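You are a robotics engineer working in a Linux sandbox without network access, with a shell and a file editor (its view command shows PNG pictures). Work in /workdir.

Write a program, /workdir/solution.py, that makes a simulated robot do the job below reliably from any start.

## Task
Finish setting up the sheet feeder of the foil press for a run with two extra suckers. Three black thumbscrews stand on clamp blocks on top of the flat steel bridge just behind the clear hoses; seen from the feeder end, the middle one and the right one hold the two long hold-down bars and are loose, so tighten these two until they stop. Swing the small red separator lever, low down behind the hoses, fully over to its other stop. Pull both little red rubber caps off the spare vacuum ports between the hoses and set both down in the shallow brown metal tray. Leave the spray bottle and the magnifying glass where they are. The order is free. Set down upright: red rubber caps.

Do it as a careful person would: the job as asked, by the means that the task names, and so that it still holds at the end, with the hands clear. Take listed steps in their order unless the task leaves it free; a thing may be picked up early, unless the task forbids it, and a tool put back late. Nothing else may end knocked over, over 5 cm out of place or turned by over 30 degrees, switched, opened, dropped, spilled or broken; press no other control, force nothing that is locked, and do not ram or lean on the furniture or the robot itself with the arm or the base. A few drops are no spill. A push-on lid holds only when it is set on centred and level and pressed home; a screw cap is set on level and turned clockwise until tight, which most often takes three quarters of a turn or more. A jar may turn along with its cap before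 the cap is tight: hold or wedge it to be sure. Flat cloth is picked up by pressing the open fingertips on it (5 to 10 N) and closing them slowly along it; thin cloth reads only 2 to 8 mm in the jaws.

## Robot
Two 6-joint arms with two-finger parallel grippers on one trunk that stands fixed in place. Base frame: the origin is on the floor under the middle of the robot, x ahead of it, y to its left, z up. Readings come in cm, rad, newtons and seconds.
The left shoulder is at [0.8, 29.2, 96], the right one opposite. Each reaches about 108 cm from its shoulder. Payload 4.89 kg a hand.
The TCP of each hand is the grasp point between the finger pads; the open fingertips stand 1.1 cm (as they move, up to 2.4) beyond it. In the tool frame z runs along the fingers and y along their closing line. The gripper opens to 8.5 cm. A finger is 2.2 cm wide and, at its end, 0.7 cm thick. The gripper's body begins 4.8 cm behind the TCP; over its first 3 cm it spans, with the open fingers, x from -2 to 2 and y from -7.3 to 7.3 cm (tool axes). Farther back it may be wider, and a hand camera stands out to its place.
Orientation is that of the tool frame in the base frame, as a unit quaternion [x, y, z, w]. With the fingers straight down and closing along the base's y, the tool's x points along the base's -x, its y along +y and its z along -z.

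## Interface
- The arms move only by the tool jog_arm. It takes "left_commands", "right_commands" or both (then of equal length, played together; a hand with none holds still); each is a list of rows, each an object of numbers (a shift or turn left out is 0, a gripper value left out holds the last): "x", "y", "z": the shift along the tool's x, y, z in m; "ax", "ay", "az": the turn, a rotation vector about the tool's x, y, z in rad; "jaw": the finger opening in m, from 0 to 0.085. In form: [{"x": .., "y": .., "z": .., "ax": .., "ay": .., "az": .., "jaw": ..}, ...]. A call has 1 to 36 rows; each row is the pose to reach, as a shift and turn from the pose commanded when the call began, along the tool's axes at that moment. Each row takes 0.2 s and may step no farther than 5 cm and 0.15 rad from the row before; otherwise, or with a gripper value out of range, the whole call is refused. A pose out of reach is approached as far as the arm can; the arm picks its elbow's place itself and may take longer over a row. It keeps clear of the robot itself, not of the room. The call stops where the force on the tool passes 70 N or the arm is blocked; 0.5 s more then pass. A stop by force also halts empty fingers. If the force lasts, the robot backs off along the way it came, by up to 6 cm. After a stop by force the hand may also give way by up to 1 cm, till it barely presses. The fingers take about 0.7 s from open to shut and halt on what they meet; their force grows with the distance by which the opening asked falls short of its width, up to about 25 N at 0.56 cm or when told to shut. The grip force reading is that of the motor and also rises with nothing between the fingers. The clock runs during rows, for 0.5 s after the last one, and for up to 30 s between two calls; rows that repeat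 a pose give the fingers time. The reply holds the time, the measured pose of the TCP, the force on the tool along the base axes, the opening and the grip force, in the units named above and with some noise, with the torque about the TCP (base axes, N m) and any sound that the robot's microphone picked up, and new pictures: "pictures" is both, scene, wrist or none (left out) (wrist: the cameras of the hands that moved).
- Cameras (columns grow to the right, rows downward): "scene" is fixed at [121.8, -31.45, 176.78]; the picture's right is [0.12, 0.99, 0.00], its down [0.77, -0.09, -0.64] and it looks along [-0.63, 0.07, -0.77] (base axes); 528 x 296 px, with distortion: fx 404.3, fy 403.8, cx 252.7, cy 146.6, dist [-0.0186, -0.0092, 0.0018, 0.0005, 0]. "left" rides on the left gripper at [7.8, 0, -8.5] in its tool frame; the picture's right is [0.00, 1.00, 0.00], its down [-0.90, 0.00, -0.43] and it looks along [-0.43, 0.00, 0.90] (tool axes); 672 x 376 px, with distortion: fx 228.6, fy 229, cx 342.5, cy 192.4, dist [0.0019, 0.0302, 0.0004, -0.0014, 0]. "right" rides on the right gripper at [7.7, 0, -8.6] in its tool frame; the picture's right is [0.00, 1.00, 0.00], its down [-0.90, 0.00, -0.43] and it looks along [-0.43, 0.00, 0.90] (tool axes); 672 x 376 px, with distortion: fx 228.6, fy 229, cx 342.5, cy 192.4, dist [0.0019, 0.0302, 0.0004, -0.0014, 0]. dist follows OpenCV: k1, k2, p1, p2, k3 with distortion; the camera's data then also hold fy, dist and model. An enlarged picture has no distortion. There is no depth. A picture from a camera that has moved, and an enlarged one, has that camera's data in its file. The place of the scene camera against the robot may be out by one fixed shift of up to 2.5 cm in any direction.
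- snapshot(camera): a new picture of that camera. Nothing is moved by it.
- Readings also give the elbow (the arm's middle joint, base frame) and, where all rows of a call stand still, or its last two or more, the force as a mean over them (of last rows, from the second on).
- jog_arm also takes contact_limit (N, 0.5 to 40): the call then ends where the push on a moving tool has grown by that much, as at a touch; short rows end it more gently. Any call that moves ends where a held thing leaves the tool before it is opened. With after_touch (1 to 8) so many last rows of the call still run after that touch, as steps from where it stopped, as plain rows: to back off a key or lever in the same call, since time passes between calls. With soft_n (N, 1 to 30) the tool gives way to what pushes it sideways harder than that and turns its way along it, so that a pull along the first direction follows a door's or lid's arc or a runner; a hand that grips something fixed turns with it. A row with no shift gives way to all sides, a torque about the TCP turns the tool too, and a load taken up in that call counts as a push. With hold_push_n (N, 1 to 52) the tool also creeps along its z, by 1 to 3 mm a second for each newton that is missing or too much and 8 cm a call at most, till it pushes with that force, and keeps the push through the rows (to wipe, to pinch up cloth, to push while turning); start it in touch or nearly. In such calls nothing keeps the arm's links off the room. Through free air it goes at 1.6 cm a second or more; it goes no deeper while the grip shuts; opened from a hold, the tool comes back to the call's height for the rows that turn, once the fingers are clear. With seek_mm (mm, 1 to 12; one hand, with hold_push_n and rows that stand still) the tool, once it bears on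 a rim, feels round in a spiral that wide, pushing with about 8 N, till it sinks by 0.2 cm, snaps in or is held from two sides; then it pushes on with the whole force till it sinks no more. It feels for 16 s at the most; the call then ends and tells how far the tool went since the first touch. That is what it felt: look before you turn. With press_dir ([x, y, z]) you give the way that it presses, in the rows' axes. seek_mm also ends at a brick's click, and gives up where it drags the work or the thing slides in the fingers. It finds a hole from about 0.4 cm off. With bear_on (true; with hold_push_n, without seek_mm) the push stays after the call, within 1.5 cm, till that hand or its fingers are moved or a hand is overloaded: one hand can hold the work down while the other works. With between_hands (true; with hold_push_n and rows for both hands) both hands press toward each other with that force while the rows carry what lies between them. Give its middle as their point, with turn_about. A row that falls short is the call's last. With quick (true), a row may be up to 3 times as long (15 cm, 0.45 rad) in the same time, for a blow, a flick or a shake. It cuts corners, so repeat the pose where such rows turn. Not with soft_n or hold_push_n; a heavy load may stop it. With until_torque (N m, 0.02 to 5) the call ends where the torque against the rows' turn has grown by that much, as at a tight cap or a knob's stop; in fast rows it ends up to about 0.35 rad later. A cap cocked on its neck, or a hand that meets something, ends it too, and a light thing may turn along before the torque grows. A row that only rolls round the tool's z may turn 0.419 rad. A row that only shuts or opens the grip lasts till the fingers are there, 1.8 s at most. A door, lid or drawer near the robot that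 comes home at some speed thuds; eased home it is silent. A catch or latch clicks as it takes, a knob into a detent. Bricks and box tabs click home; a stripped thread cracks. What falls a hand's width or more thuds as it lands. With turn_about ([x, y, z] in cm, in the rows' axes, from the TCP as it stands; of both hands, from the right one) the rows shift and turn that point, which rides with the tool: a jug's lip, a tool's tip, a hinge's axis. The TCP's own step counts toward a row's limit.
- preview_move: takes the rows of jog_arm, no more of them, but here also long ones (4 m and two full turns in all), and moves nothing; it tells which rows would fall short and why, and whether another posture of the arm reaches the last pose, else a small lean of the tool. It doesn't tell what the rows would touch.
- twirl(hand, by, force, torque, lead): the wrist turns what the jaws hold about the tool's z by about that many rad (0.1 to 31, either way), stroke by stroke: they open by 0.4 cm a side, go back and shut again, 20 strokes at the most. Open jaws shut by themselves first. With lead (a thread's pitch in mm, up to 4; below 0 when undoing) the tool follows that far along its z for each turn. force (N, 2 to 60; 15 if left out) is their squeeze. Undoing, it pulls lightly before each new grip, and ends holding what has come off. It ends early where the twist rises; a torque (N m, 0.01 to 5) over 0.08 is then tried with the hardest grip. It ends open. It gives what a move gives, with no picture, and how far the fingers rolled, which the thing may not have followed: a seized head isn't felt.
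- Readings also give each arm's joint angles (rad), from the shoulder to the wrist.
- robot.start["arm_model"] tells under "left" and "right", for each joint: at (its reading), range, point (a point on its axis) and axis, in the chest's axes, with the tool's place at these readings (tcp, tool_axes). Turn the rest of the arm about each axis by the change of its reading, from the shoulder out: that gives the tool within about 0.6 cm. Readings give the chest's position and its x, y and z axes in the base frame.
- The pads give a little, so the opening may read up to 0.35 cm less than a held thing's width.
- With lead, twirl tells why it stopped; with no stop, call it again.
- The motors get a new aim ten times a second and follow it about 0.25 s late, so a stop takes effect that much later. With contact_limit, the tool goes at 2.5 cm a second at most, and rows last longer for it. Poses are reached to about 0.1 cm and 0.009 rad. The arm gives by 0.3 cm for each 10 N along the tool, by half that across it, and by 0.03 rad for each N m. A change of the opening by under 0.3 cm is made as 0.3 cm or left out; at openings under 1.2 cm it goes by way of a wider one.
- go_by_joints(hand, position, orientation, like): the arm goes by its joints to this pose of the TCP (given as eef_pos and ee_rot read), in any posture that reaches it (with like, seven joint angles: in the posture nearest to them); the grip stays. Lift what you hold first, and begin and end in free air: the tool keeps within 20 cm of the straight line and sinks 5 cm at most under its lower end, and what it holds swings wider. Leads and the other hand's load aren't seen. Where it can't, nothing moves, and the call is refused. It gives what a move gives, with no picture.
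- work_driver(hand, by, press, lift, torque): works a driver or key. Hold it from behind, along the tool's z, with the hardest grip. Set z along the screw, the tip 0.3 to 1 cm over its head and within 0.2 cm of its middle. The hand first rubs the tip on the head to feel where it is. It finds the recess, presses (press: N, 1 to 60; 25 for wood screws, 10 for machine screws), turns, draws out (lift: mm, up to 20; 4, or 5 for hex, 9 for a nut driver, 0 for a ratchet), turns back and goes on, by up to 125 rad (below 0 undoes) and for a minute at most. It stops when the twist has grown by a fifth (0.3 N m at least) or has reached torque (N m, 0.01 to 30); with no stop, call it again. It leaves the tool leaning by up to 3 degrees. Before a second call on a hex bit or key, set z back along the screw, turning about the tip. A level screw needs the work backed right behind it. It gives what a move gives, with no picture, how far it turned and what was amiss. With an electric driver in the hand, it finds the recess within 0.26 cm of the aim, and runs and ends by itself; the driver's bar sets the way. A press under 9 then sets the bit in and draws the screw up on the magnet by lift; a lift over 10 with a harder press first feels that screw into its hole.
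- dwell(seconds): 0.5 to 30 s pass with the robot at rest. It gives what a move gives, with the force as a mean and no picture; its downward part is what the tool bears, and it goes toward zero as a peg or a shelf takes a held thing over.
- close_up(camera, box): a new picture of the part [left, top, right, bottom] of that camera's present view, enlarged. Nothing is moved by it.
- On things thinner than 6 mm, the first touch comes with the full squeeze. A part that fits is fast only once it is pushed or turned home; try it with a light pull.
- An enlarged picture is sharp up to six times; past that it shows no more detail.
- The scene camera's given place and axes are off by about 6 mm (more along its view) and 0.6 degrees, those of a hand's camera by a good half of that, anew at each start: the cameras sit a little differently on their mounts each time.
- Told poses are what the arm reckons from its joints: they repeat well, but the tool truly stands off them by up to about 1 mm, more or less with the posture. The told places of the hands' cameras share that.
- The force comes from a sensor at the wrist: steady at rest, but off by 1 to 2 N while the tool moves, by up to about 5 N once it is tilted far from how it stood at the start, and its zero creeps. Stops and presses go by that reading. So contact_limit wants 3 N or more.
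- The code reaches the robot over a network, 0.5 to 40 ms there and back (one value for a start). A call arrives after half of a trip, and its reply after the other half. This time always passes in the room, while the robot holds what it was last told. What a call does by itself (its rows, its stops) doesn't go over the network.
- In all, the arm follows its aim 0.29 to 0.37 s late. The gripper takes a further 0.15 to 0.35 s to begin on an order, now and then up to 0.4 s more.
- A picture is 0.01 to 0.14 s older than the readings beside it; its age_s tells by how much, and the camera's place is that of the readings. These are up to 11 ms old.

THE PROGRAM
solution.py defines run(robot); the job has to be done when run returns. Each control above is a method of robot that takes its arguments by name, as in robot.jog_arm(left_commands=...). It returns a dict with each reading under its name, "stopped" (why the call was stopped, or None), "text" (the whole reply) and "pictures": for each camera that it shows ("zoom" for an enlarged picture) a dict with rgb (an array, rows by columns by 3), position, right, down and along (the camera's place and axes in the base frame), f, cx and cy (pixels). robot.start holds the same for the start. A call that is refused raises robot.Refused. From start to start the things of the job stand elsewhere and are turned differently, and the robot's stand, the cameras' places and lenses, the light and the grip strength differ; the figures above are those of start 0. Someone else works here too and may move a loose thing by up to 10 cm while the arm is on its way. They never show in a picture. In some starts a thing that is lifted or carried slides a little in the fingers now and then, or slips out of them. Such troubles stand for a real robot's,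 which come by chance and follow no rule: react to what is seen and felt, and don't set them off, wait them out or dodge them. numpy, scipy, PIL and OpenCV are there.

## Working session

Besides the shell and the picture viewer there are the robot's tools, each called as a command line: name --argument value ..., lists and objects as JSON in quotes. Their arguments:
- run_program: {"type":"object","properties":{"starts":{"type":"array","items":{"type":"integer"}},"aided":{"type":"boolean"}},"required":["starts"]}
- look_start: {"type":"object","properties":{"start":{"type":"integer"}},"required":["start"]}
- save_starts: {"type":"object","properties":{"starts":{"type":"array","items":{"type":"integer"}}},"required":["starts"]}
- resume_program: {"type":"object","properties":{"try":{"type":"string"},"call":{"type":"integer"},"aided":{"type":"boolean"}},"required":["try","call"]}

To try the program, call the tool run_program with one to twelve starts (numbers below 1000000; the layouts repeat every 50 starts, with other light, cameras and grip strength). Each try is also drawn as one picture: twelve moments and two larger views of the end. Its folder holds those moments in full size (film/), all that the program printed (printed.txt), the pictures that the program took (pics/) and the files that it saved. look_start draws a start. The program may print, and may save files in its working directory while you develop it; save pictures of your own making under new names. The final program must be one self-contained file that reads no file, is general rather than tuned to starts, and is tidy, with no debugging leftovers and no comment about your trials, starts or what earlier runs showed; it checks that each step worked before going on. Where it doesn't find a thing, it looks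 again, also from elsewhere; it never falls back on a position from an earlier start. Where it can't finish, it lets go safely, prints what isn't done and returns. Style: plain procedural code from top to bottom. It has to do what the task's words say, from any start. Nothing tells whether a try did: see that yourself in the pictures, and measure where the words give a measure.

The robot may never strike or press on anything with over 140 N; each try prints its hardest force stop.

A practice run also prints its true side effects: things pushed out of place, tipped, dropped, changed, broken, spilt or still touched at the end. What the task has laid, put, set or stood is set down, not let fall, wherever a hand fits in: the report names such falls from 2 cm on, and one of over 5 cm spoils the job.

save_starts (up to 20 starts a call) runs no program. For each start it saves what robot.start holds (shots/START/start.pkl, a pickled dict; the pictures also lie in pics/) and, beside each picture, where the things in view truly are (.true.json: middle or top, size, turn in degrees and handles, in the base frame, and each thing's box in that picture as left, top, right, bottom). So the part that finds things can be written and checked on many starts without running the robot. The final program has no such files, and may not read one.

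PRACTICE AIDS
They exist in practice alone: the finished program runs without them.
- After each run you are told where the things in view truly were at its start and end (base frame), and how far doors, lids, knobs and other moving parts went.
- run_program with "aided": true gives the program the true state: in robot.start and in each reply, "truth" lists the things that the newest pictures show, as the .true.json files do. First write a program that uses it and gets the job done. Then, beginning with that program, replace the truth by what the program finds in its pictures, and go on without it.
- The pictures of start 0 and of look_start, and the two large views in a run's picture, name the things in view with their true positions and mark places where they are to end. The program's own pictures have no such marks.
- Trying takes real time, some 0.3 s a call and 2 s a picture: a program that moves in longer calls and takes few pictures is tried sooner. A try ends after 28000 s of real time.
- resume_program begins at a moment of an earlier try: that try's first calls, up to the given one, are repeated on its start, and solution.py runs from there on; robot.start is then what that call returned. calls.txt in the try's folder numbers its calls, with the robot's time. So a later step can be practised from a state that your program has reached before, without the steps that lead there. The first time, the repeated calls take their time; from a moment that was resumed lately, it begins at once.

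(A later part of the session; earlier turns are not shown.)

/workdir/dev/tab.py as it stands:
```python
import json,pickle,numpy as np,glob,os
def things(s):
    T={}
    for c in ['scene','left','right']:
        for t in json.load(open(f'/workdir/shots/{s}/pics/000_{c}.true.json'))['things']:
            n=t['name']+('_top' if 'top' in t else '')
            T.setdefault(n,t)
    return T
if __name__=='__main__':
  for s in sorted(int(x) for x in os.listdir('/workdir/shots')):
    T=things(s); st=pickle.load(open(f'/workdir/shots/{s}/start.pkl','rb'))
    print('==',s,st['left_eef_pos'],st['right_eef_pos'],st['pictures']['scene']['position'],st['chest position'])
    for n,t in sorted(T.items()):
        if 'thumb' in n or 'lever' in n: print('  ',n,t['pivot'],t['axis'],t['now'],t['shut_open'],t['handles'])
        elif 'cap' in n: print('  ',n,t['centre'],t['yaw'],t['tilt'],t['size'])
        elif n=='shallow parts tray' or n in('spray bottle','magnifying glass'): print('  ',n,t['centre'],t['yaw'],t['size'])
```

```bash
cd /workdir; cat > dev/tab2.py <<'E'
from tab import *
def frame(T):
    a=np.array(T['near right bar thumbscrew']['pivot'][:2]);b=np.array(T['near left bar thumbscrew']['pivot'][:2])
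    y=(b-a)/np.linalg.norm(b-a); yaw=np.degrees(np.arctan2(-y[0],y[1])); yaw=round(yaw/5)*5
    c,s=np.cos(np.radians(yaw)),np.sin(np.radians(yaw))
    return a,yaw,np.array([[c,-s],[s,c]])
if __name__=='__main__':
  names=set()
  for s in sorted(int(x) for x in os.listdir('/workdir/shots')):
    T=things(s); st=pickle.load(open(f'/workdir/shots/{s}/start.pkl','rb'))
    names|=set(T)
    if 'near right bar thumbscrew' not in T or 'near left bar thumbscrew' not in T: print(s,'missing');continue
    a,yaw,R=frame(T)
    L=lambda n:(np.round(R.T@(np.array(T[n]['centre'][:2])-a),1).tolist()+[T[n].get('yaw',0)-yaw]) if n in T else None
    P=lambda p:np.round(R.T@(np.array(p[:2])-a),1).tolist()+[p[2]]
    print(s,a,yaw,'tray',L('shallow parts tray'),'bottle',L('spray bottle'),'cap',L('right red port cap'),'L',P(st['left_eef_pos']),'R',P(st['right_eef_pos']))
  print(names)
E
cd dev; python3 tab2.py; python3 -c "import scipy,cv2,PIL,numpy;print(scipy.__version__,cv2.__version__,PIL.__version__,numpy.__version__)"; python3 -c "import matplotlib"; python3 -c "import mujoco"
```

```text
0 [89.6 -9.5] 0 tray [-30.6, -21.5, -90.0] bottle [-46.0, -36.0, 5.0] cap [-15.6, 4.7, -91.0] L [-43.6, 20.8, 121.89] R [-41.7, -19.7, 126.3]
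1 [63.  63.7] 45 tray [-30.5, -21.5, -90.0] bottle [-47.0, -32.2, 3.0] cap [-15.6, 4.8, -91.0] L [-18.6, 3.4, 125.92] R [-57.3, -21.9, 115.76]
2 [63.  63.7] 45 tray [-30.5, -21.5, -90.0] bottle [-41.6, -34.9, 78.0] cap [-15.6, 4.8, -91.0] L [-34.3, 8.4, 123.5] R [-62.0, -27.9, 121.2]
3 [63.  63.7] 45 tray [-30.5, -21.5, -90.0] bottle [-46.2, -29.4, 111.0] cap [-15.6, 4.8, -91.0] L [-24.5, 45.3, 125.31] R [-57.7, -22.6, 121.33]
4 [66.6 67.2] 45 tray [-30.6, -21.4, -90.0] bottle [-49.0, -28.4, 90.0] cap [-15.6, 4.8, -91.0] L [-31.2, 12.3, 120.45] R [-59.1, -31.8, 115.76]
5 [66.6 67.2] 45 tray [-30.6, -21.4, -90.0] bottle [-48.4, -26.9, -101.0] cap [-15.6, 4.8, -91.0] L [-27.1, 44.9, 120.64] R [-66.4, -27.2, 118.93]
6 [70.1 63.7] 45 tray None bottle [-46.4, -34.4, -30.0] cap [-15.6, 4.8, -91.0] L [-31.1, 9.8, 119.77] R [-66.4, -22.1, 122.8]
7 [63.  63.7] 45 tray [-30.5, -21.5, -90.0] bottle [-46.5, -28.8, -15.0] cap [-15.6, 4.8, -91.0] L [-31.2, 11.7, 128.56] R [-61.4, -27.1, 126.71]
8 [89.6 -4.5] 0 tray [-30.6, -21.5, -90.0] bottle [-44.8, -31.6, 126.0] cap [-15.6, 4.7, -91.0] L [-52.7, 16.5, 126.61] R [-48.2, -18.7, 126.0]
9 [89.6 -4.5] 0 tray [-30.6, -21.5, -90.0] bottle [-47.3, -44.8, 168.0] cap None L [-52.3, 15.1, 127.31] R [-39.4, -20.5, 121.45]
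10 [89.6 -4.5] 0 tray [-30.6, -21.5, -90.0] bottle [-47.2, -29.3, -126.0] cap [-15.6, 4.7, -91.0] L [-44.0, 17.7, 118.17] R [-37.6, -16.5, 118.97]
11 [63.  63.7] 45 tray [-30.5, -21.5, -90.0] bottle [-43.6, -35.5, 49.0] cap [-15.6, 4.8, -91.0] L [-19.4, 44.8, 120.88] R [-60.3, -26.0, 120.32]
12 [89.6 -4.5] 0 tray [-30.6, -21.5, -90.0] bottle [-46.0, -31.6, 176.0] cap [-15.6, 4.8, -91.0] L [-53.3, 18.3, 127.18] R [-45.8, -13.7, 124.44]
13 [89.6 -4.5] 0 tray [-30.6, -21.5, -90.0] bottle [-46.8, -28.7, 60.0] cap [-15.6, 4.8, -91.0] L [-44.0, 17.4, 122.56] R [-46.1, -14.5, 123.49]
14 [63.  63.7] 45 tray [-30.5, -21.5, -90.0] bottle [-43.8, -38.5, 98.0] cap [-15.6, 4.8, -91.0] L [-24.7, 3.6, 127.83] R [-57.8, -22.8, 115.8]
15 [63.  63.7] 45 tray [-30.5, -21.5, -90.0] bottle [-45.3, -35.6, 98.0] cap [-15.6, 4.8, -91.0] L [-19.5, 44.8, 119.62] R [-62.0, -27.8, 124.71]
16 [63.  63.7] 45 tray [-30.5, -21.5, -90.0] bottle [-43.8, -29.7, -119.0] cap [-15.6, 4.8, -91.0] L [-33.6, 1.8, 126.29] R [-61.4, -27.2, 124.52]
17 [63.  63.7] 45 tray None bottle [-45.7, -30.4, -189.0] cap [-15.6, 4.8, -91.0] L [-21.3, 3.3, 122.89] R [-59.4, -25.0, 123.01]
18 [66.5 67.3] 45 tray [-30.6, -21.6, -90.0] bottle [-46.7, -31.7, 111.0] cap [-15.6, 4.7, -91.0] L [-29.1, 4.8, 128.47] R [-57.1, -29.5, 117.87]
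19 [89.6 -4.5] 0 tray [-30.6, -21.5, -90.0] bottle [-45.3, -28.8, -171.0] cap [-15.6, 4.7, -91.0] L [-38.8, 28.2, 119.47] R [-35.8, -22.9, 121.01]
20 [89.6 -4.5] 0 tray [-30.6, -21.5, -90.0] bottle [-48.2, -40.4, -70.0] cap [-15.6, 4.7, -91.0] L [-37.5, 25.2, 120.58] R [-47.6, -17.5, 128.39]
21 [66.6 67.2] 45 tray None bottle [-45.6, -31.0, 31.0] cap [-15.6, 4.8, -91.0] L [-32.6, 12.5, 124.99] R [-66.3, -26.9, 120.37]
22 [63.  63.7] 45 tray [-30.5, -21.5, -90.0] bottle [-45.5, -34.6, -162.0] cap [-15.6, 4.8, -91.0] L [-27.2, 5.2, 120.75] R [-60.4, -26.0, 120.67]
23 [63.  63.7] 45 tray [-30.5, -21.5, -90.0] bottle [-46.2, -34.2, -19.0] cap [-15.6, 4.8, -91.0] L [-24.1, 1.5, 124.66] R [-60.6, -26.2, 118.53]
24 [63.  63.7] 45 tray [-30.5, -21.5, -90.0] bottle [-46.1, -29.0, -119.0] cap [-15.6, 4.8, -91.0] L [-34.1, 7.7, 118.53] R [-57.8, -22.9, 115.72]
25 [66.6 67.2] 45 tray None bottle [-47.3, -35.1, -42.0] cap [-15.6, 4.8, -91.0] L [-25.4, 9.8, 119.87] R [-66.1, -26.7, 123.39]
26 [66.5 67.3] 45 tray [-30.6, -21.6, -90.0] bottle [-46.7, -33.3, -129.0] cap [-15.6, 4.7, -91.0] L [-28.6, 45.1, 123.39] R [-66.8, -27.6, 124.69]
27 [63.  63.7] 45 tray [-30.5, -21.5, -90.0] bottle [-46.8, -35.2, -20.0] cap [-15.6, 4.8, -91.0] L [-19.9, 44.8, 127.84] R [-54.8, -32.7, 115.73]
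28 [63.  63.7] 45 tray [-30.5, -21.5, -90.0] bottle [-45.8, -27.2, 7.0] cap [-15.6, 4.8, -91.0] L [-29.5, 5.6, 128.43] R [-59.8, -25.4, 122.17]
29 [63.  63.7] 45 tray [-30.5, -21.5, -90.0] bottle [-44.1, -29.6, -105.0] cap [-15.6, 4.8, -91.0] L [-33.9, 5.9, 128.63] R [-60.9, -26.6, 123.75]
30 [63.  63.7] 45 tray [-30.5, -21.5, -90.0] bottle [-47.4, -27.3, -113.0] cap [-15.6, 4.8, -91.0] L [-24.2, 45.3, 123.12] R [-60.0, -25.5, 122.08]
31 [66.5 67.3] 45 tray None bottle [-47.5, -33.4, 100.0] cap [-15.6, 4.7, -91.0] L [-22.2, 4.4, 119.7] R [-63.4, -23.5, 124.11]
32 [63.  63.7] 45 tray [-30.5, -21.5, -90.0] bottle [-43.7, -35.4, -197.0] cap [-15.6, 4.8, -91.0] L [-34.0, 6.5, 128.02] R [-57.9, -23.0, 123.4]
33 [63.  63.7] 45 tray [-30.5, -21.5, -90.0] bottle [-46.9, -38.0, -64.0] cap [-15.6, 4.8, -91.0] L [-28.1, 47.0, 128.36] R [-58.1, -23.1, 122.15]
34 [63.  63.7] 45 tray None bottle [-47.5, -35.2, 58.0] cap [-15.6, 4.8, -91.0] L [-28.0, 12.1, 120.66] R [-58.9, -24.2, 123.8]
35 [63.  63.7] 45 tray [-30.5, -21.5, -90.0] bottle [-46.6, -30.2, 129.0] cap [-15.6, 4.8, -91.0] L [-34.0, 6.8, 122.92] R [-58.4, -23.7, 115.71]
36 [63.  63.7] 45 tray [-30.5, -21.5, -90.0] bottle [-43.4, -27.7, 92.0] cap [-15.6, 4.8, -91.0] L [-22.1, 44.8, 118.88] R [-60.7, -26.4, 123.9]
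37 [66.6 67.2] 45 tray [-30.6, -21.4, -90.0] bottle [-44.9, -28.6, 2.0] cap [-15.6, 4.8, -91.0] L [-39.1, 7.5, 125.8] R [-59.7, -32.5, 118.09]
38 [70.1 63.7] 45 tray None bottle [-42.9, -28.7, 92.0] cap [-15.6, 4.8, -91.0] L [-39.4, 14.2, 118.28] R [-63.9, -19.3, 127.29]
39 [66.5 67.3] 45 tray None bottle [-47.2, -31.2, -194.0] cap [-15.6, 4.7, -91.0] L [-36.2, 11.8, 121.26] R [-66.1, -26.9, 123.73]
{'spare bridge clamp', 'ruler', 'grey sensor cable', 'magnifying glass', 'middle sucker hose', 'blue suction knob', 'right red port cap', 'shallow parts tray', 'spare clamp thumbscrew', 'sucker carriage', 'right sucker hose', 'pile table', 'near left bar thumbscrew', 'main vacuum hose', 'spray bottle trigger', 'blank cream card', 'red separator lever', 'left sucker hose', 'spray bottle', 'sucker bar', 'near right bar thumbscrew', 'shallow parts tray_top', 'air blast knob', 'left red port cap'}
1.16.1 4.12.0 12.3.0 2.3.5Traceback (most recent call last):
  File "<string>", line 1, in <module>
    import matplotlib
ModuleNotFoundError: No module named 'matplotlib'
```

```bash
cd /workdir; cat > dev/mont.py <<'E'
import sys,cv2,numpy as np
def mont(files,out,cols=3,scale=1.0):
    ims=[cv2.imread(f) if isinstance(f,str) else f for f in files]
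    ims=[cv2.resize(i,None,fx=scale,fy=scale,interpolation=cv2.INTER_AREA if scale<1 else cv2.INTER_CUBIC) for i in ims]
    h=max(i.shape[0] for i in ims);w=max(i.shape[1] for i in ims)
    rows=(len(ims)+cols-1)//cols
    M=np.zeros((rows*h,cols*w,3),np.uint8)
    for k,i in enumerate(ims): M[k//cols*h:k//cols*h+i.shape[0],k%cols*w:k%cols*w+i.shape[1]]=i
    cv2.imwrite(out,M)
if __name__=='__main__':
    mont(sys.argv[4:],sys.argv[1],int(sys.argv[2]),float(sys.argv[3]))
E
python3 dev/mont.py /tmp/m.png 3 1 $(for i in 0 1 2 3 4 5 6 7 8 9 10 11; do echo shots/$i/pics/000_scene.png; done)
```

```text
(no output)
```

View /tmp/m.png

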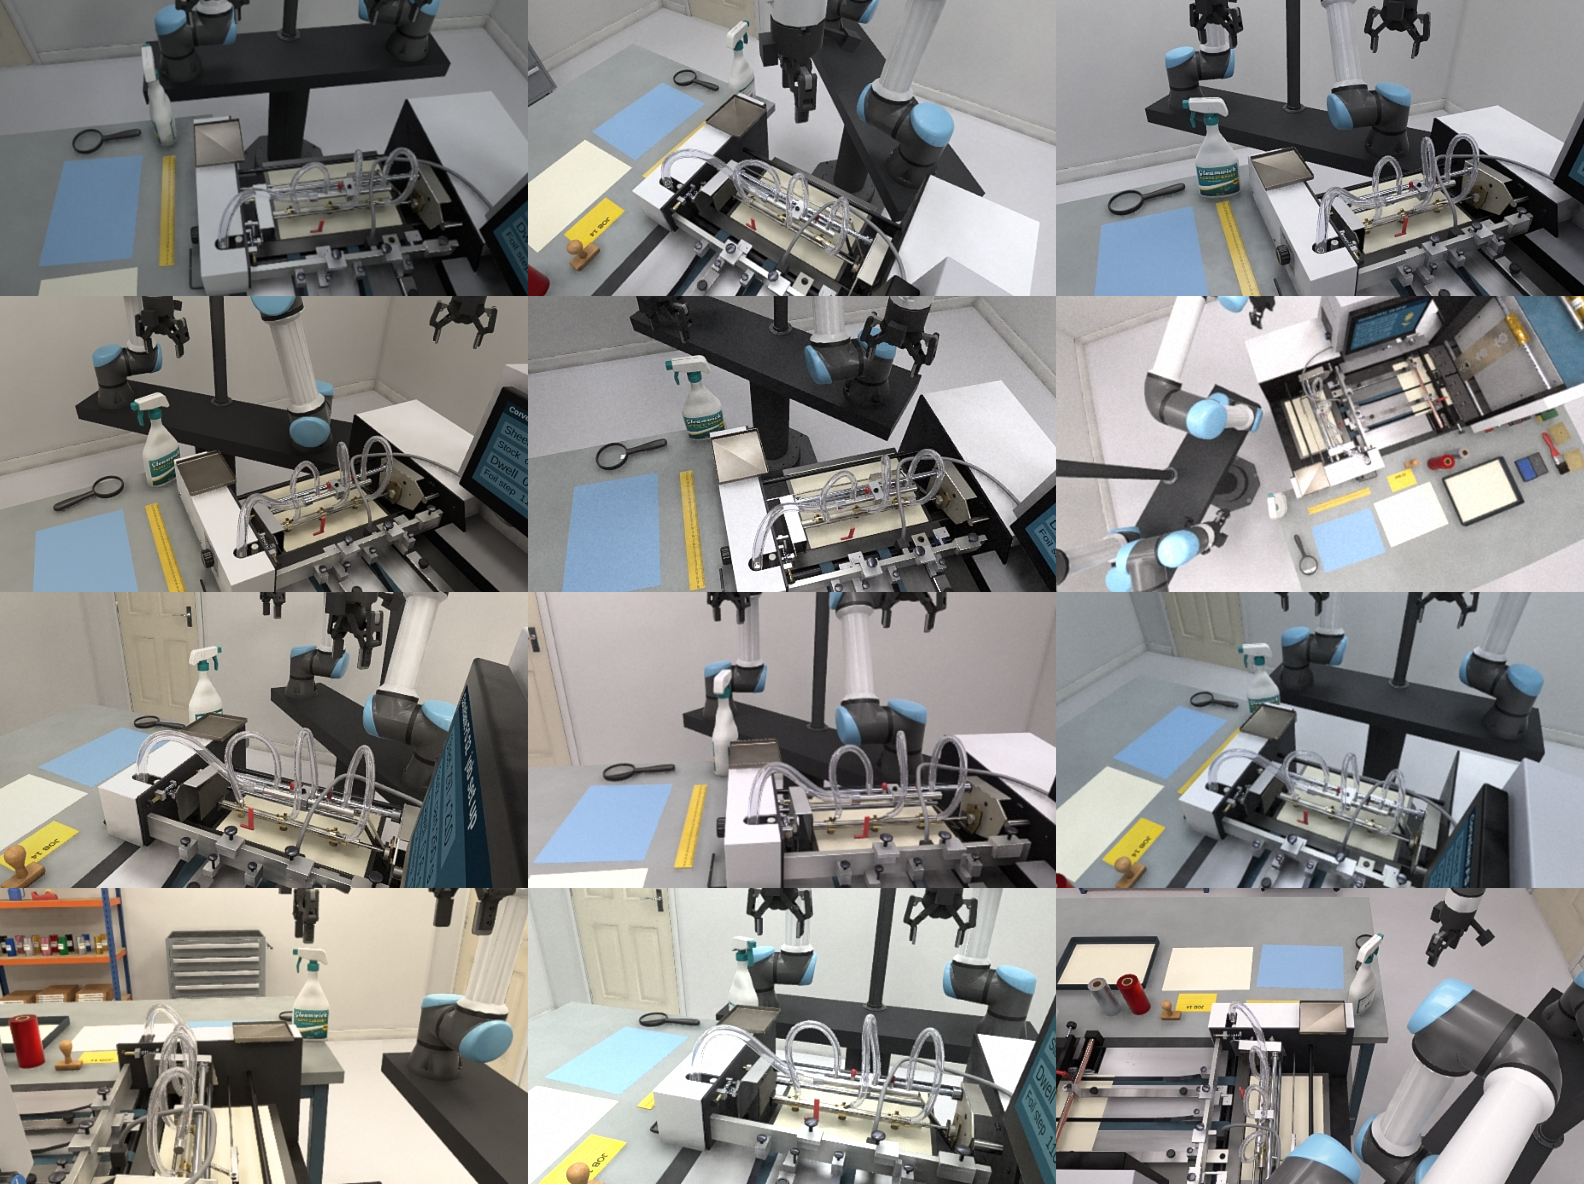

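```bash
cd /workdir; python3 dev/mont.py /tmp/m.png 3 0.8 $(for i in 0 1 2 3 5 8 9 ; do echo shots/$i/pics/000_left.png shots/$i/pics/000_right.png; done); python3 - <<'E'
import sys; sys.path.insert(0,'dev')
from tab2 import *
seen={}
for s in range(40):
    T=things(s); a,yaw,R=frame(T)
    for n,t in T.items():
        if n not in seen:
            seen[n]=1
            P=lambda p:np.round(R.T@(np.array(p[:2])-a),1).tolist()+[p[2]]
            print(s,n,{k:(P(v) if k in('centre','top','pivot') else [P(x) for x in v] if k in('corners','handles') else v) for k,v in t.items() if k not in('name','box')})
E
```

```text
0 near left bar thumbscrew {'centre': [0.0, 10.5, 96.8], 'handles': [[0.0, 10.5, 97.1]], 'moves': 'turns', 'axis': [0.0, 0.0, 1.0], 'pivot': [0.0, 10.5, 97.3], 'now': 60.0, 'shut_open': [0.0, 120.0]}
0 red separator lever {'centre': [-8.6, -1.0, 92.6], 'handles': [[-8.6, -0.7, 95.0]], 'moves': 'turns', 'axis': [0.0, 1.0, 0.0], 'pivot': [-8.6, -0.7, 91.1], 'now': 0.0, 'shut_open': [0.0, 40.0]}
0 near right bar thumbscrew {'centre': [0.0, 0.0, 96.9], 'handles': [[0.0, 0.0, 97.2]], 'moves': 'turns', 'axis': [0.0, 0.0, 1.0], 'pivot': [0.0, 0.0, 97.4], 'now': 60.0, 'shut_open': [0.0, 120.0]}
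0 right red port cap {'centre': [-15.6, 4.7, 98.2], 'size': [1.0, 1.1, 1.4], 'yaw': -91.0, 'tilt': 21, 'foot_top_z': [97.4, 99.1]}
0 shallow parts tray_top {'top': [-30.6, -21.5, 99.4], 'size': [10.0, 11.6], 'yaw': -90.0}
0 left red port cap {'centre': [-15.6, 11.9, 98.2], 'size': [1.0, 1.1, 1.4], 'yaw': -91.0, 'tilt': 21, 'foot_top_z': [97.4, 99.1]}
0 spray bottle {'centre': [-46.0, -36.0, 101.5], 'size': [11.1, 5.8, 27.0], 'yaw': 5.0, 'tilt': 0, 'foot_top_z': [88.0, 115.0]}
0 magnifying glass {'centre': [-45.6, -52.5, 88.9], 'size': [19.0, 8.3, 1.8], 'yaw': -85.0, 'tilt': 0, 'foot_top_z': [88.0, 89.8], 'handles': [[-46.0, -47.8, 88.9]]}
0 spray bottle trigger {'centre': [-49.6, -36.3, 110.5], 'handles': [[-50.3, -36.4, 110.0]], 'moves': 'turns', 'axis': [0.08, -1.0, 0.0], 'pivot': [-49.2, -36.3, 112.8], 'now': -0.0, 'shut_open': [0.0, 20.0]}
0 shallow parts tray {'centre': [-30.6, -21.5, 99.7], 'size': [11.6, 13.2, 1.2], 'yaw': -90.0, 'tilt': 1, 'foot_top_z': [99.0, 100.4]}
0 left sucker hose {'centre': [-13.9, 17.1, 101.2], 'corners': [[-11.5, 18.6, 96.7], [-11.7, 19.0, 101.4], [-16.8, 15.7, 106.3], [-16.2, 14.9, 101.6]], 'top_z': 108.8}
0 middle sucker hose {'centre': [-13.9, 7.2, 102.2], 'corners': [[-11.5, 7.1, 99.4], [-15.7, 9.0, 98.4], [-16.8, 7.2, 107.5], [-13.3, 5.4, 92.5]], 'top_z': 110.0}
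0 main vacuum hose {'centre': [-10.7, -15.0, 101.3], 'corners': [[-4.7, -22.6, 97.7], [-14.7, -2.4, 96.0], [-14.7, -2.4, 96.0], [-4.7, -22.6, 97.7]], 'top_z': 106.7}
0 right sucker hose {'centre': [-14.0, -3.4, 101.6], 'corners': [[-11.9, -7.0, 101.9], [-15.1, 1.5, 97.0], [-16.3, 1.0, 103.0], [-12.6, -7.2, 104.9]], 'top_z': 107.5}
0 grey sensor cable {'centre': [-8.1, 24.3, 99.1], 'corners': [[11.6, 35.9, 97.3], [-7.2, 33.8, 100.1], [-19.8, 15.7, 100.6], [-4.8, 9.8, 93.3]], 'top_z': 100.8}
0 blank cream card {'centre': [-20.2, 5.5, 87.0], 'corners': [[-9.7, -9.3, 87.0], [-9.7, 20.4, 87.0], [-30.7, 20.4, 87.0], [-30.7, -9.3, 87.0]], 'top_z': 87.0, 'own_corners': [[58.9, 10.9, 87.0], [58.9, -18.8, 87.0], [79.9, -18.8, 87.0], [79.9, 10.9, 87.0]], 'lies_open': 1.0}
1 sucker carriage {'centre': [-14.4, 6.2, 90.2], 'moves': 'slides', 'axis': [0.71, 0.71, 0.0], 'now': -0.0, 'shut_open': [0.0, 5.0]}
2 sucker bar {'centre': [-14.8, 4.7, 89.8], 'moves': 'slides', 'axis': [0.0, 0.0, 1.0], 'now': -0.02, 'shut_open': [0.0, 0.8]}
3 blue suction knob {'centre': [-2.3, 36.6, 107.2], 'handles': [[-2.3, 36.6, 107.2]], 'moves': 'turns', 'axis': [0.71, 0.71, 0.0], 'pivot': [-1.2, 36.6, 107.2], 'now': 0.0, 'shut_open': [-120.0, 120.0]}
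3 spare clamp thumbscrew {'centre': [0.1, 22.7, 96.9], 'handles': [[0.1, 22.7, 97.3]], 'moves': 'turns', 'axis': [0.0, 0.0, 1.0], 'pivot': [0.1, 22.7, 97.5], 'now': 0.0, 'shut_open': [0.0, 120.0]}
5 spare bridge clamp {'centre': [0.4, 22.3, 94.2], 'handles': [[-0.1, 22.3, 94.8]], 'moves': 'slides', 'axis': [0.71, -0.71, 0.0], 'now': 0.0, 'shut_open': [0.0, 2.0]}
9 ruler {'centre': [-21.6, -35.5, 88.1], 'size': [31.2, 3.4, 0.3], 'yaw': -1.0, 'tilt': 0, 'foot_top_z': [88.0, 88.3]}
9 air blast knob {'centre': [-9.6, -28.4, 94.2], 'handles': [[-9.6, -28.5, 94.2]], 'moves': 'turns', 'axis': [0.0, 1.0, 0.0], 'pivot': [-9.6, -27.4, 94.2], 'now': 0.0, 'shut_open': [-120.0, 120.0]}
39 pile table {'centre': [-19.4, 5.4, 86.0], 'moves': 'slides', 'axis': [0.0, 0.0, 1.0], 'now': -0.0, 'shut_open': [0.0, -10.0]}
```

View /tmp/m.png

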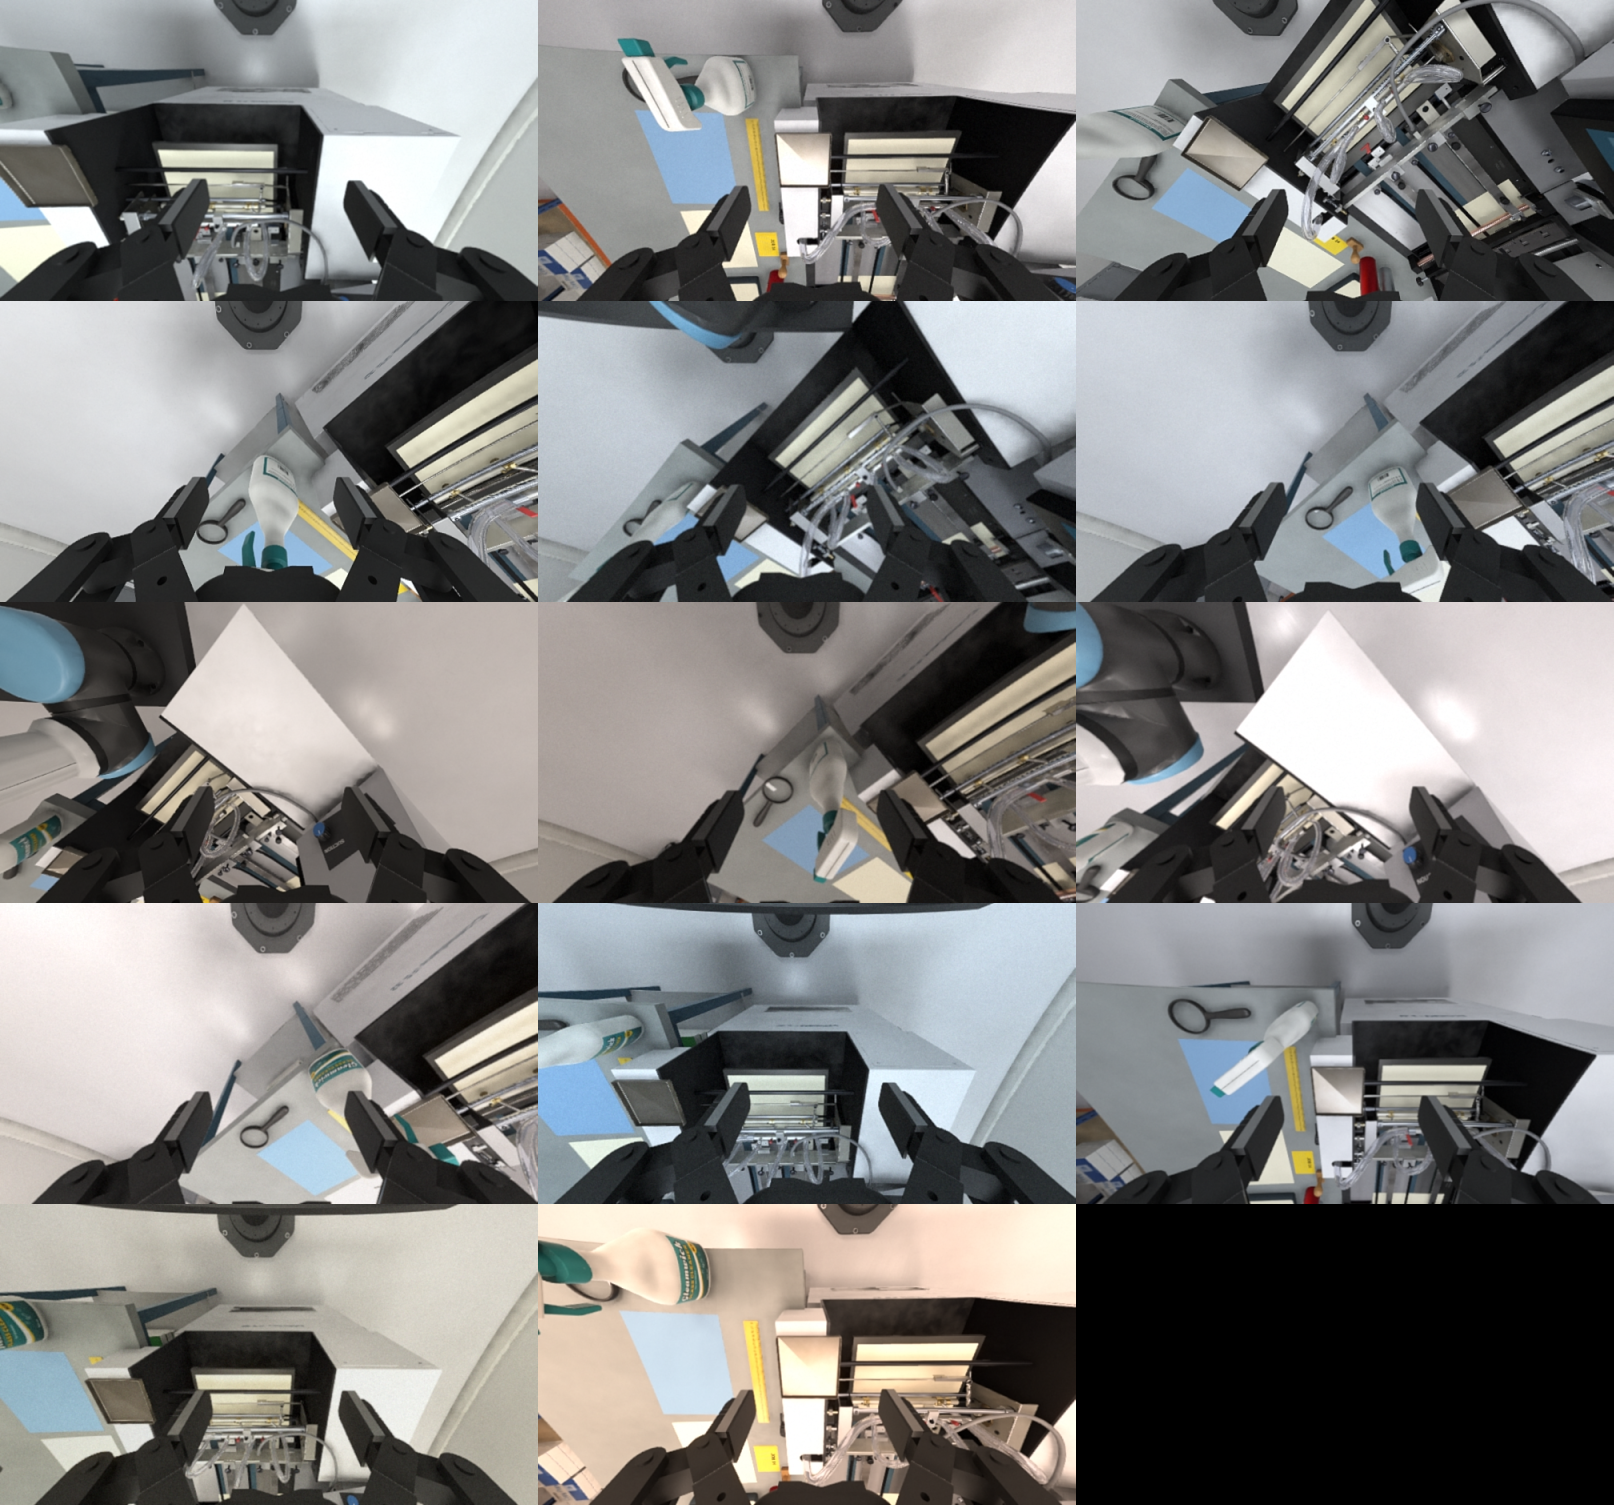

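```bash
cd /workdir; cat > dev/lib0.py <<'E'
import numpy as np, cv2, pickle
from scipy.spatial.transform import Rotation as Rot
S={}
def note(r):
    S['last']=r; return r
def pose(hand):
    r=S['last']; return np.array(r[hand+'_eef_pos'],float),Rot.from_quat(r[hand+'_ee_rot']).as_matrix()
def rz(d): return Rot.from_euler('z',d,degrees=True).as_matrix()
def ry(d): return Rot.from_euler('y',d,degrees=True).as_matrix()
def rx(d): return Rot.from_euler('x',d,degrees=True).as_matrix()
DOWN=np.diag([-1.,1,-1])
def rows_to(hand,p,R,step=4.0,turn=0.13,jaw=None):
    p0,R0=pose(hand); d=R0.T@(p-p0); w=Rot.from_matrix(R0.T@R).as_rotvec()
    n=max(1,int(np.ceil(max(np.linalg.norm(d)/step,np.linalg.norm(w)/turn))))
    rows=[]
    for k in range(1,n+1):
        f=k/n; r=dict(zip(('x','y','z'),map(float,d*f/100))); r.update(zip(('ax','ay','az'),map(float,w*f)))
        if jaw is not None: r['jaw']=jaw/100
        rows.append(r)
    return rows
def move(robot,hand,p,R,step=4.0,turn=0.13,jaw=None,**kw):
    while True:
        rows=rows_to(hand,np.array(p,float),R,step,turn,jaw)
        r=note(robot.jog_arm(**{hand+'_commands':rows[:36]},**kw))
        if len(rows)<=36 or r['stopped']: break
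    q,Q=pose(hand)
    print('move',hand,'t',r['time_s'],'err',np.round(q-p,2),round(float(np.linalg.norm(Rot.from_matrix(Q.T@R).as_rotvec())),3),'F',r[hand+'_force'],'T',r[hand+'_torque'],'w',r[hand+'_grip_width'],r[hand+'_finger_force'],r['stopped'])
    return r
def truth_frame(truth):
    T={t['name']:t for t in truth}
    a=np.array(T['near right bar thumbscrew']['pivot'][:2]);b=np.array(T['near left bar thumbscrew']['pivot'][:2])
    y=(b-a); yaw=np.degrees(np.arctan2(-y[0],y[1])); yaw=round(yaw/5)*5
    return np.array([a[0],a[1],0.]),yaw
E
cat > dev/e1.py <<'E'
def run(robot):
    note(robot.start)
    tr=robot.start['truth']; print(type(tr), str(tr)[:300])
    if isinstance(tr,dict): tr=tr.get('things',tr)
    o,yaw=truth_frame(tr); F=rz(yaw)
    h='left'
    keep=[]
    def view(p,R,zoom=()):
        r=move(robot,h,o+F@np.array(p,float),F@R,pictures='wrist')
        keep.append(r['pictures'][h])
        for b in zoom:
            z=robot.close_up(camera=h,box=b); keep.append(z['pictures']['zoom'])
        return r
    r=view([-15,6,122],DOWN,[[200,80,480,260]])
    print(r['text'])
    view([0,6,120],DOWN,[[200,20,480,200],[200,120,480,300]])
    view([-5,6,114],DOWN,[[200,20,480,200],[200,120,480,300]])
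    view([-24,8,114],DOWN)
    view([-24,8,112],ry(-30)@DOWN,[[200,60,480,240]])
    view([-24,8,104],ry(-45)@DOWN,[[200,60,480,240]])
    view([-24,8,116],DOWN)
    pickle.dump(keep,open('keep.pkl','wb'))
E
cat dev/lib0.py dev/e1.py > solution.py
```

```text
(no output)
```

run_program --starts '[0]' --aided true

```text
start 0: the program ran to its end; ended at 11 s after 14 calls; force stops 0; side effects: none; picture: runs/004_start0/film.png
truly, at the start (base frame, cm): near left bar thumbscrew middle [89.6, 1.0, 96.8], turned to 60.0 degrees (shut 0.0, open 120.0); red separator lever middle [81.0, -10.5, 92.6], turned to 0.0 degrees (shut 0.0, open 40.0); near right bar thumbscrew middle [89.6, -9.5, 96.9], turned to 60.0 degrees (shut 0.0, open 120.0); right red port cap middle [74.0, -4.8, 98.2], turned -91.0 degrees; shallow parts tray top [59.0, -31.0, 99.4], turned -90.0 degrees; left red port cap middle [74.0, 2.4, 98.2], turned -91.0 degrees; spray bottle middle [43.6, -45.5, 101.5], turned 5.0 degrees; magnifying glass middle [44.0, -62.0, 88.9], turned -85.0 degrees; spray bottle trigger middle [40.0, -45.8, 110.5], turned to -0.0 degrees (shut 0.0, open 20.0); shallow parts tray middle [59.0, -31.0, 99.7], turned -90.0 degrees; left sucker hose middle [75.7, 7.6, 101.2]; middle sucker hose middle [75.7, -2.3, 102.2]; main vacuum hose middle [78.9, -24.5, 101.3]; right sucker hose middle [75.6, -12.9, 101.6]; grey sensor cable middle [81.5, 14.8, 99.1]; blank cream card middle [69.4, -4.0, 87.0], its own corners [[58.9, 10.9, 87.0], [58.9, -18.8, 87.0], [79.9, -18.8, 87.0], [79.9, 10.9, 87.0]], 100% lying open
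truly, at the end (base frame, cm): near left bar thumbscrew middle [89.6, 1.0, 96.8], turned to 60.0 degrees (shut 0.0, open 120.0); red separator lever middle [81.0, -10.5, 92.6], turned to 0.0 degrees (shut 0.0, open 40.0); near right bar thumbscrew middle [89.6, -9.5, 96.9], turned to 60.0 degrees (shut 0.0, open 120.0); right red port cap middle [74.0, -4.8, 98.2], turned -91.0 degrees; shallow parts tray top [59.0, -31.0, 99.4], turned -90.0 degrees; left red port cap middle [74.0, 2.4, 98.2], turned -91.0 degrees; spray bottle middle [43.6, -45.5, 101.5], turned 5.0 degrees; magnifying glass middle [44.0, -62.0, 88.9], turned -85.0 degrees; middle sucker hose middle [75.7, -2.3, 102.2]; left sucker hose middle [75.7, 7.6, 101.2]; right sucker hose middle [75.6, -12.9, 101.6]; spray bottle trigger middle [40.0, -45.8, 110.5], turned to -0.0 degrees (shut 0.0, open 20.0); sucker carriage middle [75.2, -3.4, 90.2], slid to -0.0 (shut 0.0, open 5.0); sucker bar middle [74.8, -4.8, 89.8], slid to -0.02 (shut 0.0, open 0.8); grey sensor cable middle [81.5, 14.8, 99.1]; shallow parts tray middle [59.0, -31.0, 99.7], turned -90.0 degrees
truly, parts that move: near left bar thumbscrew turns from 0 (shut) to 120 (open) degrees: 60 at the start, 60 to 60 on the way, 60 at the end; red separator lever turns from 0 (shut) to 40 (open) degrees: 0 at the start, 0 to 0 on the way, 0 at the end; near right bar thumbscrew turns from 0 (shut) to 120 (open) degrees: 60 at the start, 60 to 60 on the way, 60 at the end; spray bottle trigger turns from 0 (shut) to 20 (open) degrees: -0 at the start, -0 to -0 on the way, -0 at the end; sucker carriage slides from 0 (shut) to 50 (open) mm: -0 at the start, -0 to -0 on the way, -0 at the end; sucker bar slides from 0 (shut) to 8 (open) mm: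 -0.2 at the start, -0.2 to -0.2 on the way, -0.2 at the end
<class 'list'> [{'name': 'near left bar thumbscrew', 'centre': [89.6, 1.0, 96.8], 'handles': [[89.6, 1.0, 97.1]], 'moves': 'turns', 'axis': [0.0, 0.0, 1.0], 'pivot': [89.6, 1.0, 97.3], 'now': 60.0, 'shut_open': [0.0, 120.0]}, {'name': 'red separator lever', 'centre': [81.0, -10.5, 92.6], 'handles': [[81.0, -10.2, 
move left t 2.7 err [-5.76  3.01 -0.09] 0.004 F [0.4, -0.1, -0.4] T [0.0, 0.06, -0.01] w 8.53 0.0 None
time_s: 2.7
left_eef_pos: [68.84, -0.49, 121.91]
left_ee_rot: [0.0, 1.0, -0.001, 0.002]
left_force: [0.4, -0.1, -0.4]
left_torque: [0.0, 0.06, -0.01]
left_grip_width: 8.53
left_finger_force: 0.0
left_joint angles: [0.417, 0.901, 0.0, 0.019, 0.925, 1.571, 0.415]
left_elbow: [36.2, 27.9, 122.39]
left hand out of reach, approached as far as the arm can: row 8 (row 8: joint 3 at its end (1 is at the shoulder); short by 3.0 cm and 0.0 rad)
right_eef_pos: [47.87, -29.18, 126.3]
right_ee_rot: [0.001, 1.0, 0.0, 0.0]
right_force: [0.3, 0.0, 0.0]
right_torque: [0.0, 0.05, -0.01]
right_grip_width: 8.53
right_finger_force: 0.0
right_joint angles: [-0.014, -0.131, 0.0, 1.381, 1.25, 1.571, -0.012]
right_elbow: [0.48, -41.21, 138.11]
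left joints allow a turn about the tool's z of: [3.316, -2.618]
chest position: [0.0, -0.02, 96.0]
chest axes: [[1.0, 0.0, 0.0], [0.0, 1.0, 0.0], [0.0, 0.0, 1.0]]
move left t 3.7 err [-20.59   3.04   1.75] 0.006 F [-0.4, 0.2, 0.1] T [-0.03, -0.07, -0.01] w 8.53 0.1 None
move left t 4.7 err [-15.16   2.98   7.42] 0.009 F [0.5, 0.1, -0.4] T [-0.04, 0.07, 0.0] w 8.53 0.0 None
move left t 6.2 err [-0.04  0.01  0.05] 0.002 F [0.6, 0.5, -0.3] T [-0.08, 0.08, 0.02] w 8.53 0.0 None
move left t 7.8 err [0.05 0.01 0.02] 0.006 F [-1.2, 1.2, 0.6] T [-0.14, -0.16, -0.11] w 8.53 0.1 None
move left t 9.2 err [-0.08  0.05 -0.02] 0.005 F [-1.7, 1.9, 1.2] T [-0.17, -0.12, -0.22] w 8.53 0.0 None
move left t 11.4 err [ 0.08 -0.06 -0.02] 0.003 F [0.1, 0.5, -0.4] T [-0.08, 0.02, -0.02] w 8.53 0.1 None
```

```bash
cd /workdir; ls runs/004_start0 runs/004_start0/pics; cat runs/004_start0/calls.txt | cut -c1-200; cat runs/004_start0/pics/002*.json
```

```text
runs/004_start0:
calls.txt
film
film.png
keep.pkl
pics
printed.txt
solution.py

runs/004_start0/pics:
000_left.json
000_left.png
000_right.json
000_right.png
000_scene.json
000_scene.png
001_left.json
001_left.png
002_zoom.json
002_zoom.png
003_left.json
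003_left.png
004_zoom.json
004_zoom.png
005_zoom.json
005_zoom.png
006_left.json
006_left.png
007_zoom.json
007_zoom.png
008_zoom.json
008_zoom.png
009_left.json
009_left.png
011_left.json
011_left.png
012_zoom.json
012_zoom.png
013_left.json
013_left.png
014_zoom.json
014_zoom.png
015_left.json
015_left.png
1 2.7 s jog_arm
2 2.8 s close_up
3 3.7 s jog_arm
4 3.7 s close_up
5 3.8 s close_up
6 4.7 s jog_arm
7 4.7 s close_up
8 4.8 s close_up
9 6.2 s jog_arm
10 7.8 s jog_arm
11 7.9 s close_up
12 9.2 s jog_arm
13 9.2 s close_up
14 11.4 s jog_arm
{"position": [60.89, -0.26, 130.4], "right": [0.002, 1.0, -0.0013], "down": [0.9016, -0.0012, 0.4327], "along": [0.4327, -0.002, -0.9016], "f": 481.0, "cx": 340.3, "cy": 235.6, "age_s": 0.047}
```

View /workdir/runs/004_start0/film.png

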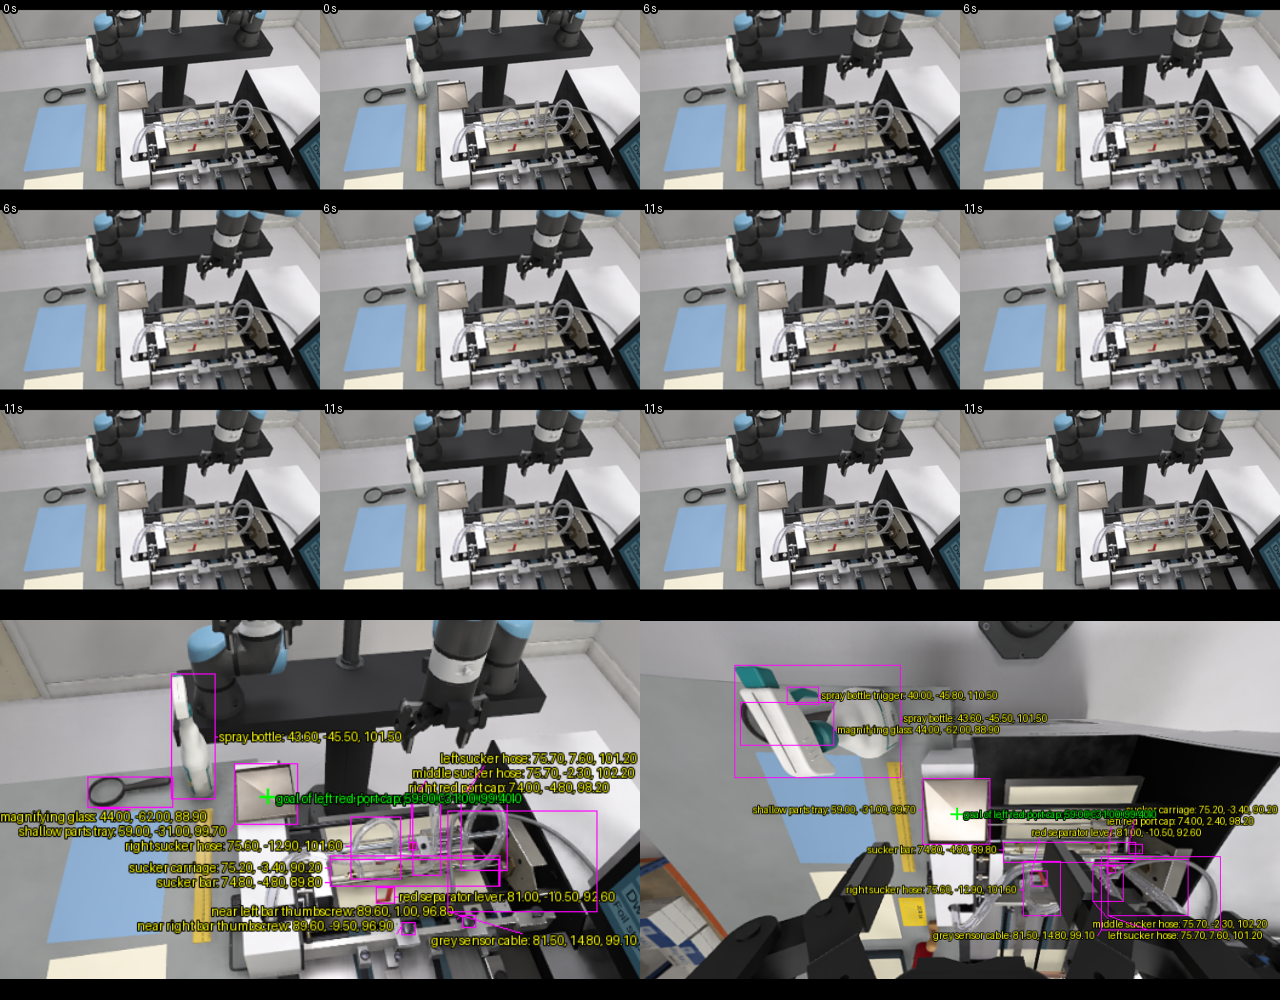

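```bash
cd /workdir/runs/004_start0/pics; python3 ../../../dev/mont.py /tmp/m.png 2 1.2 009_left.png 011_left.png 012_zoom.png 013_left.png 014_zoom.png 005_zoom.png; python3 -c "
import cv2;print(cv2.imread('012_zoom.png').shape)"
```

```text
(378, 672, 3)
```

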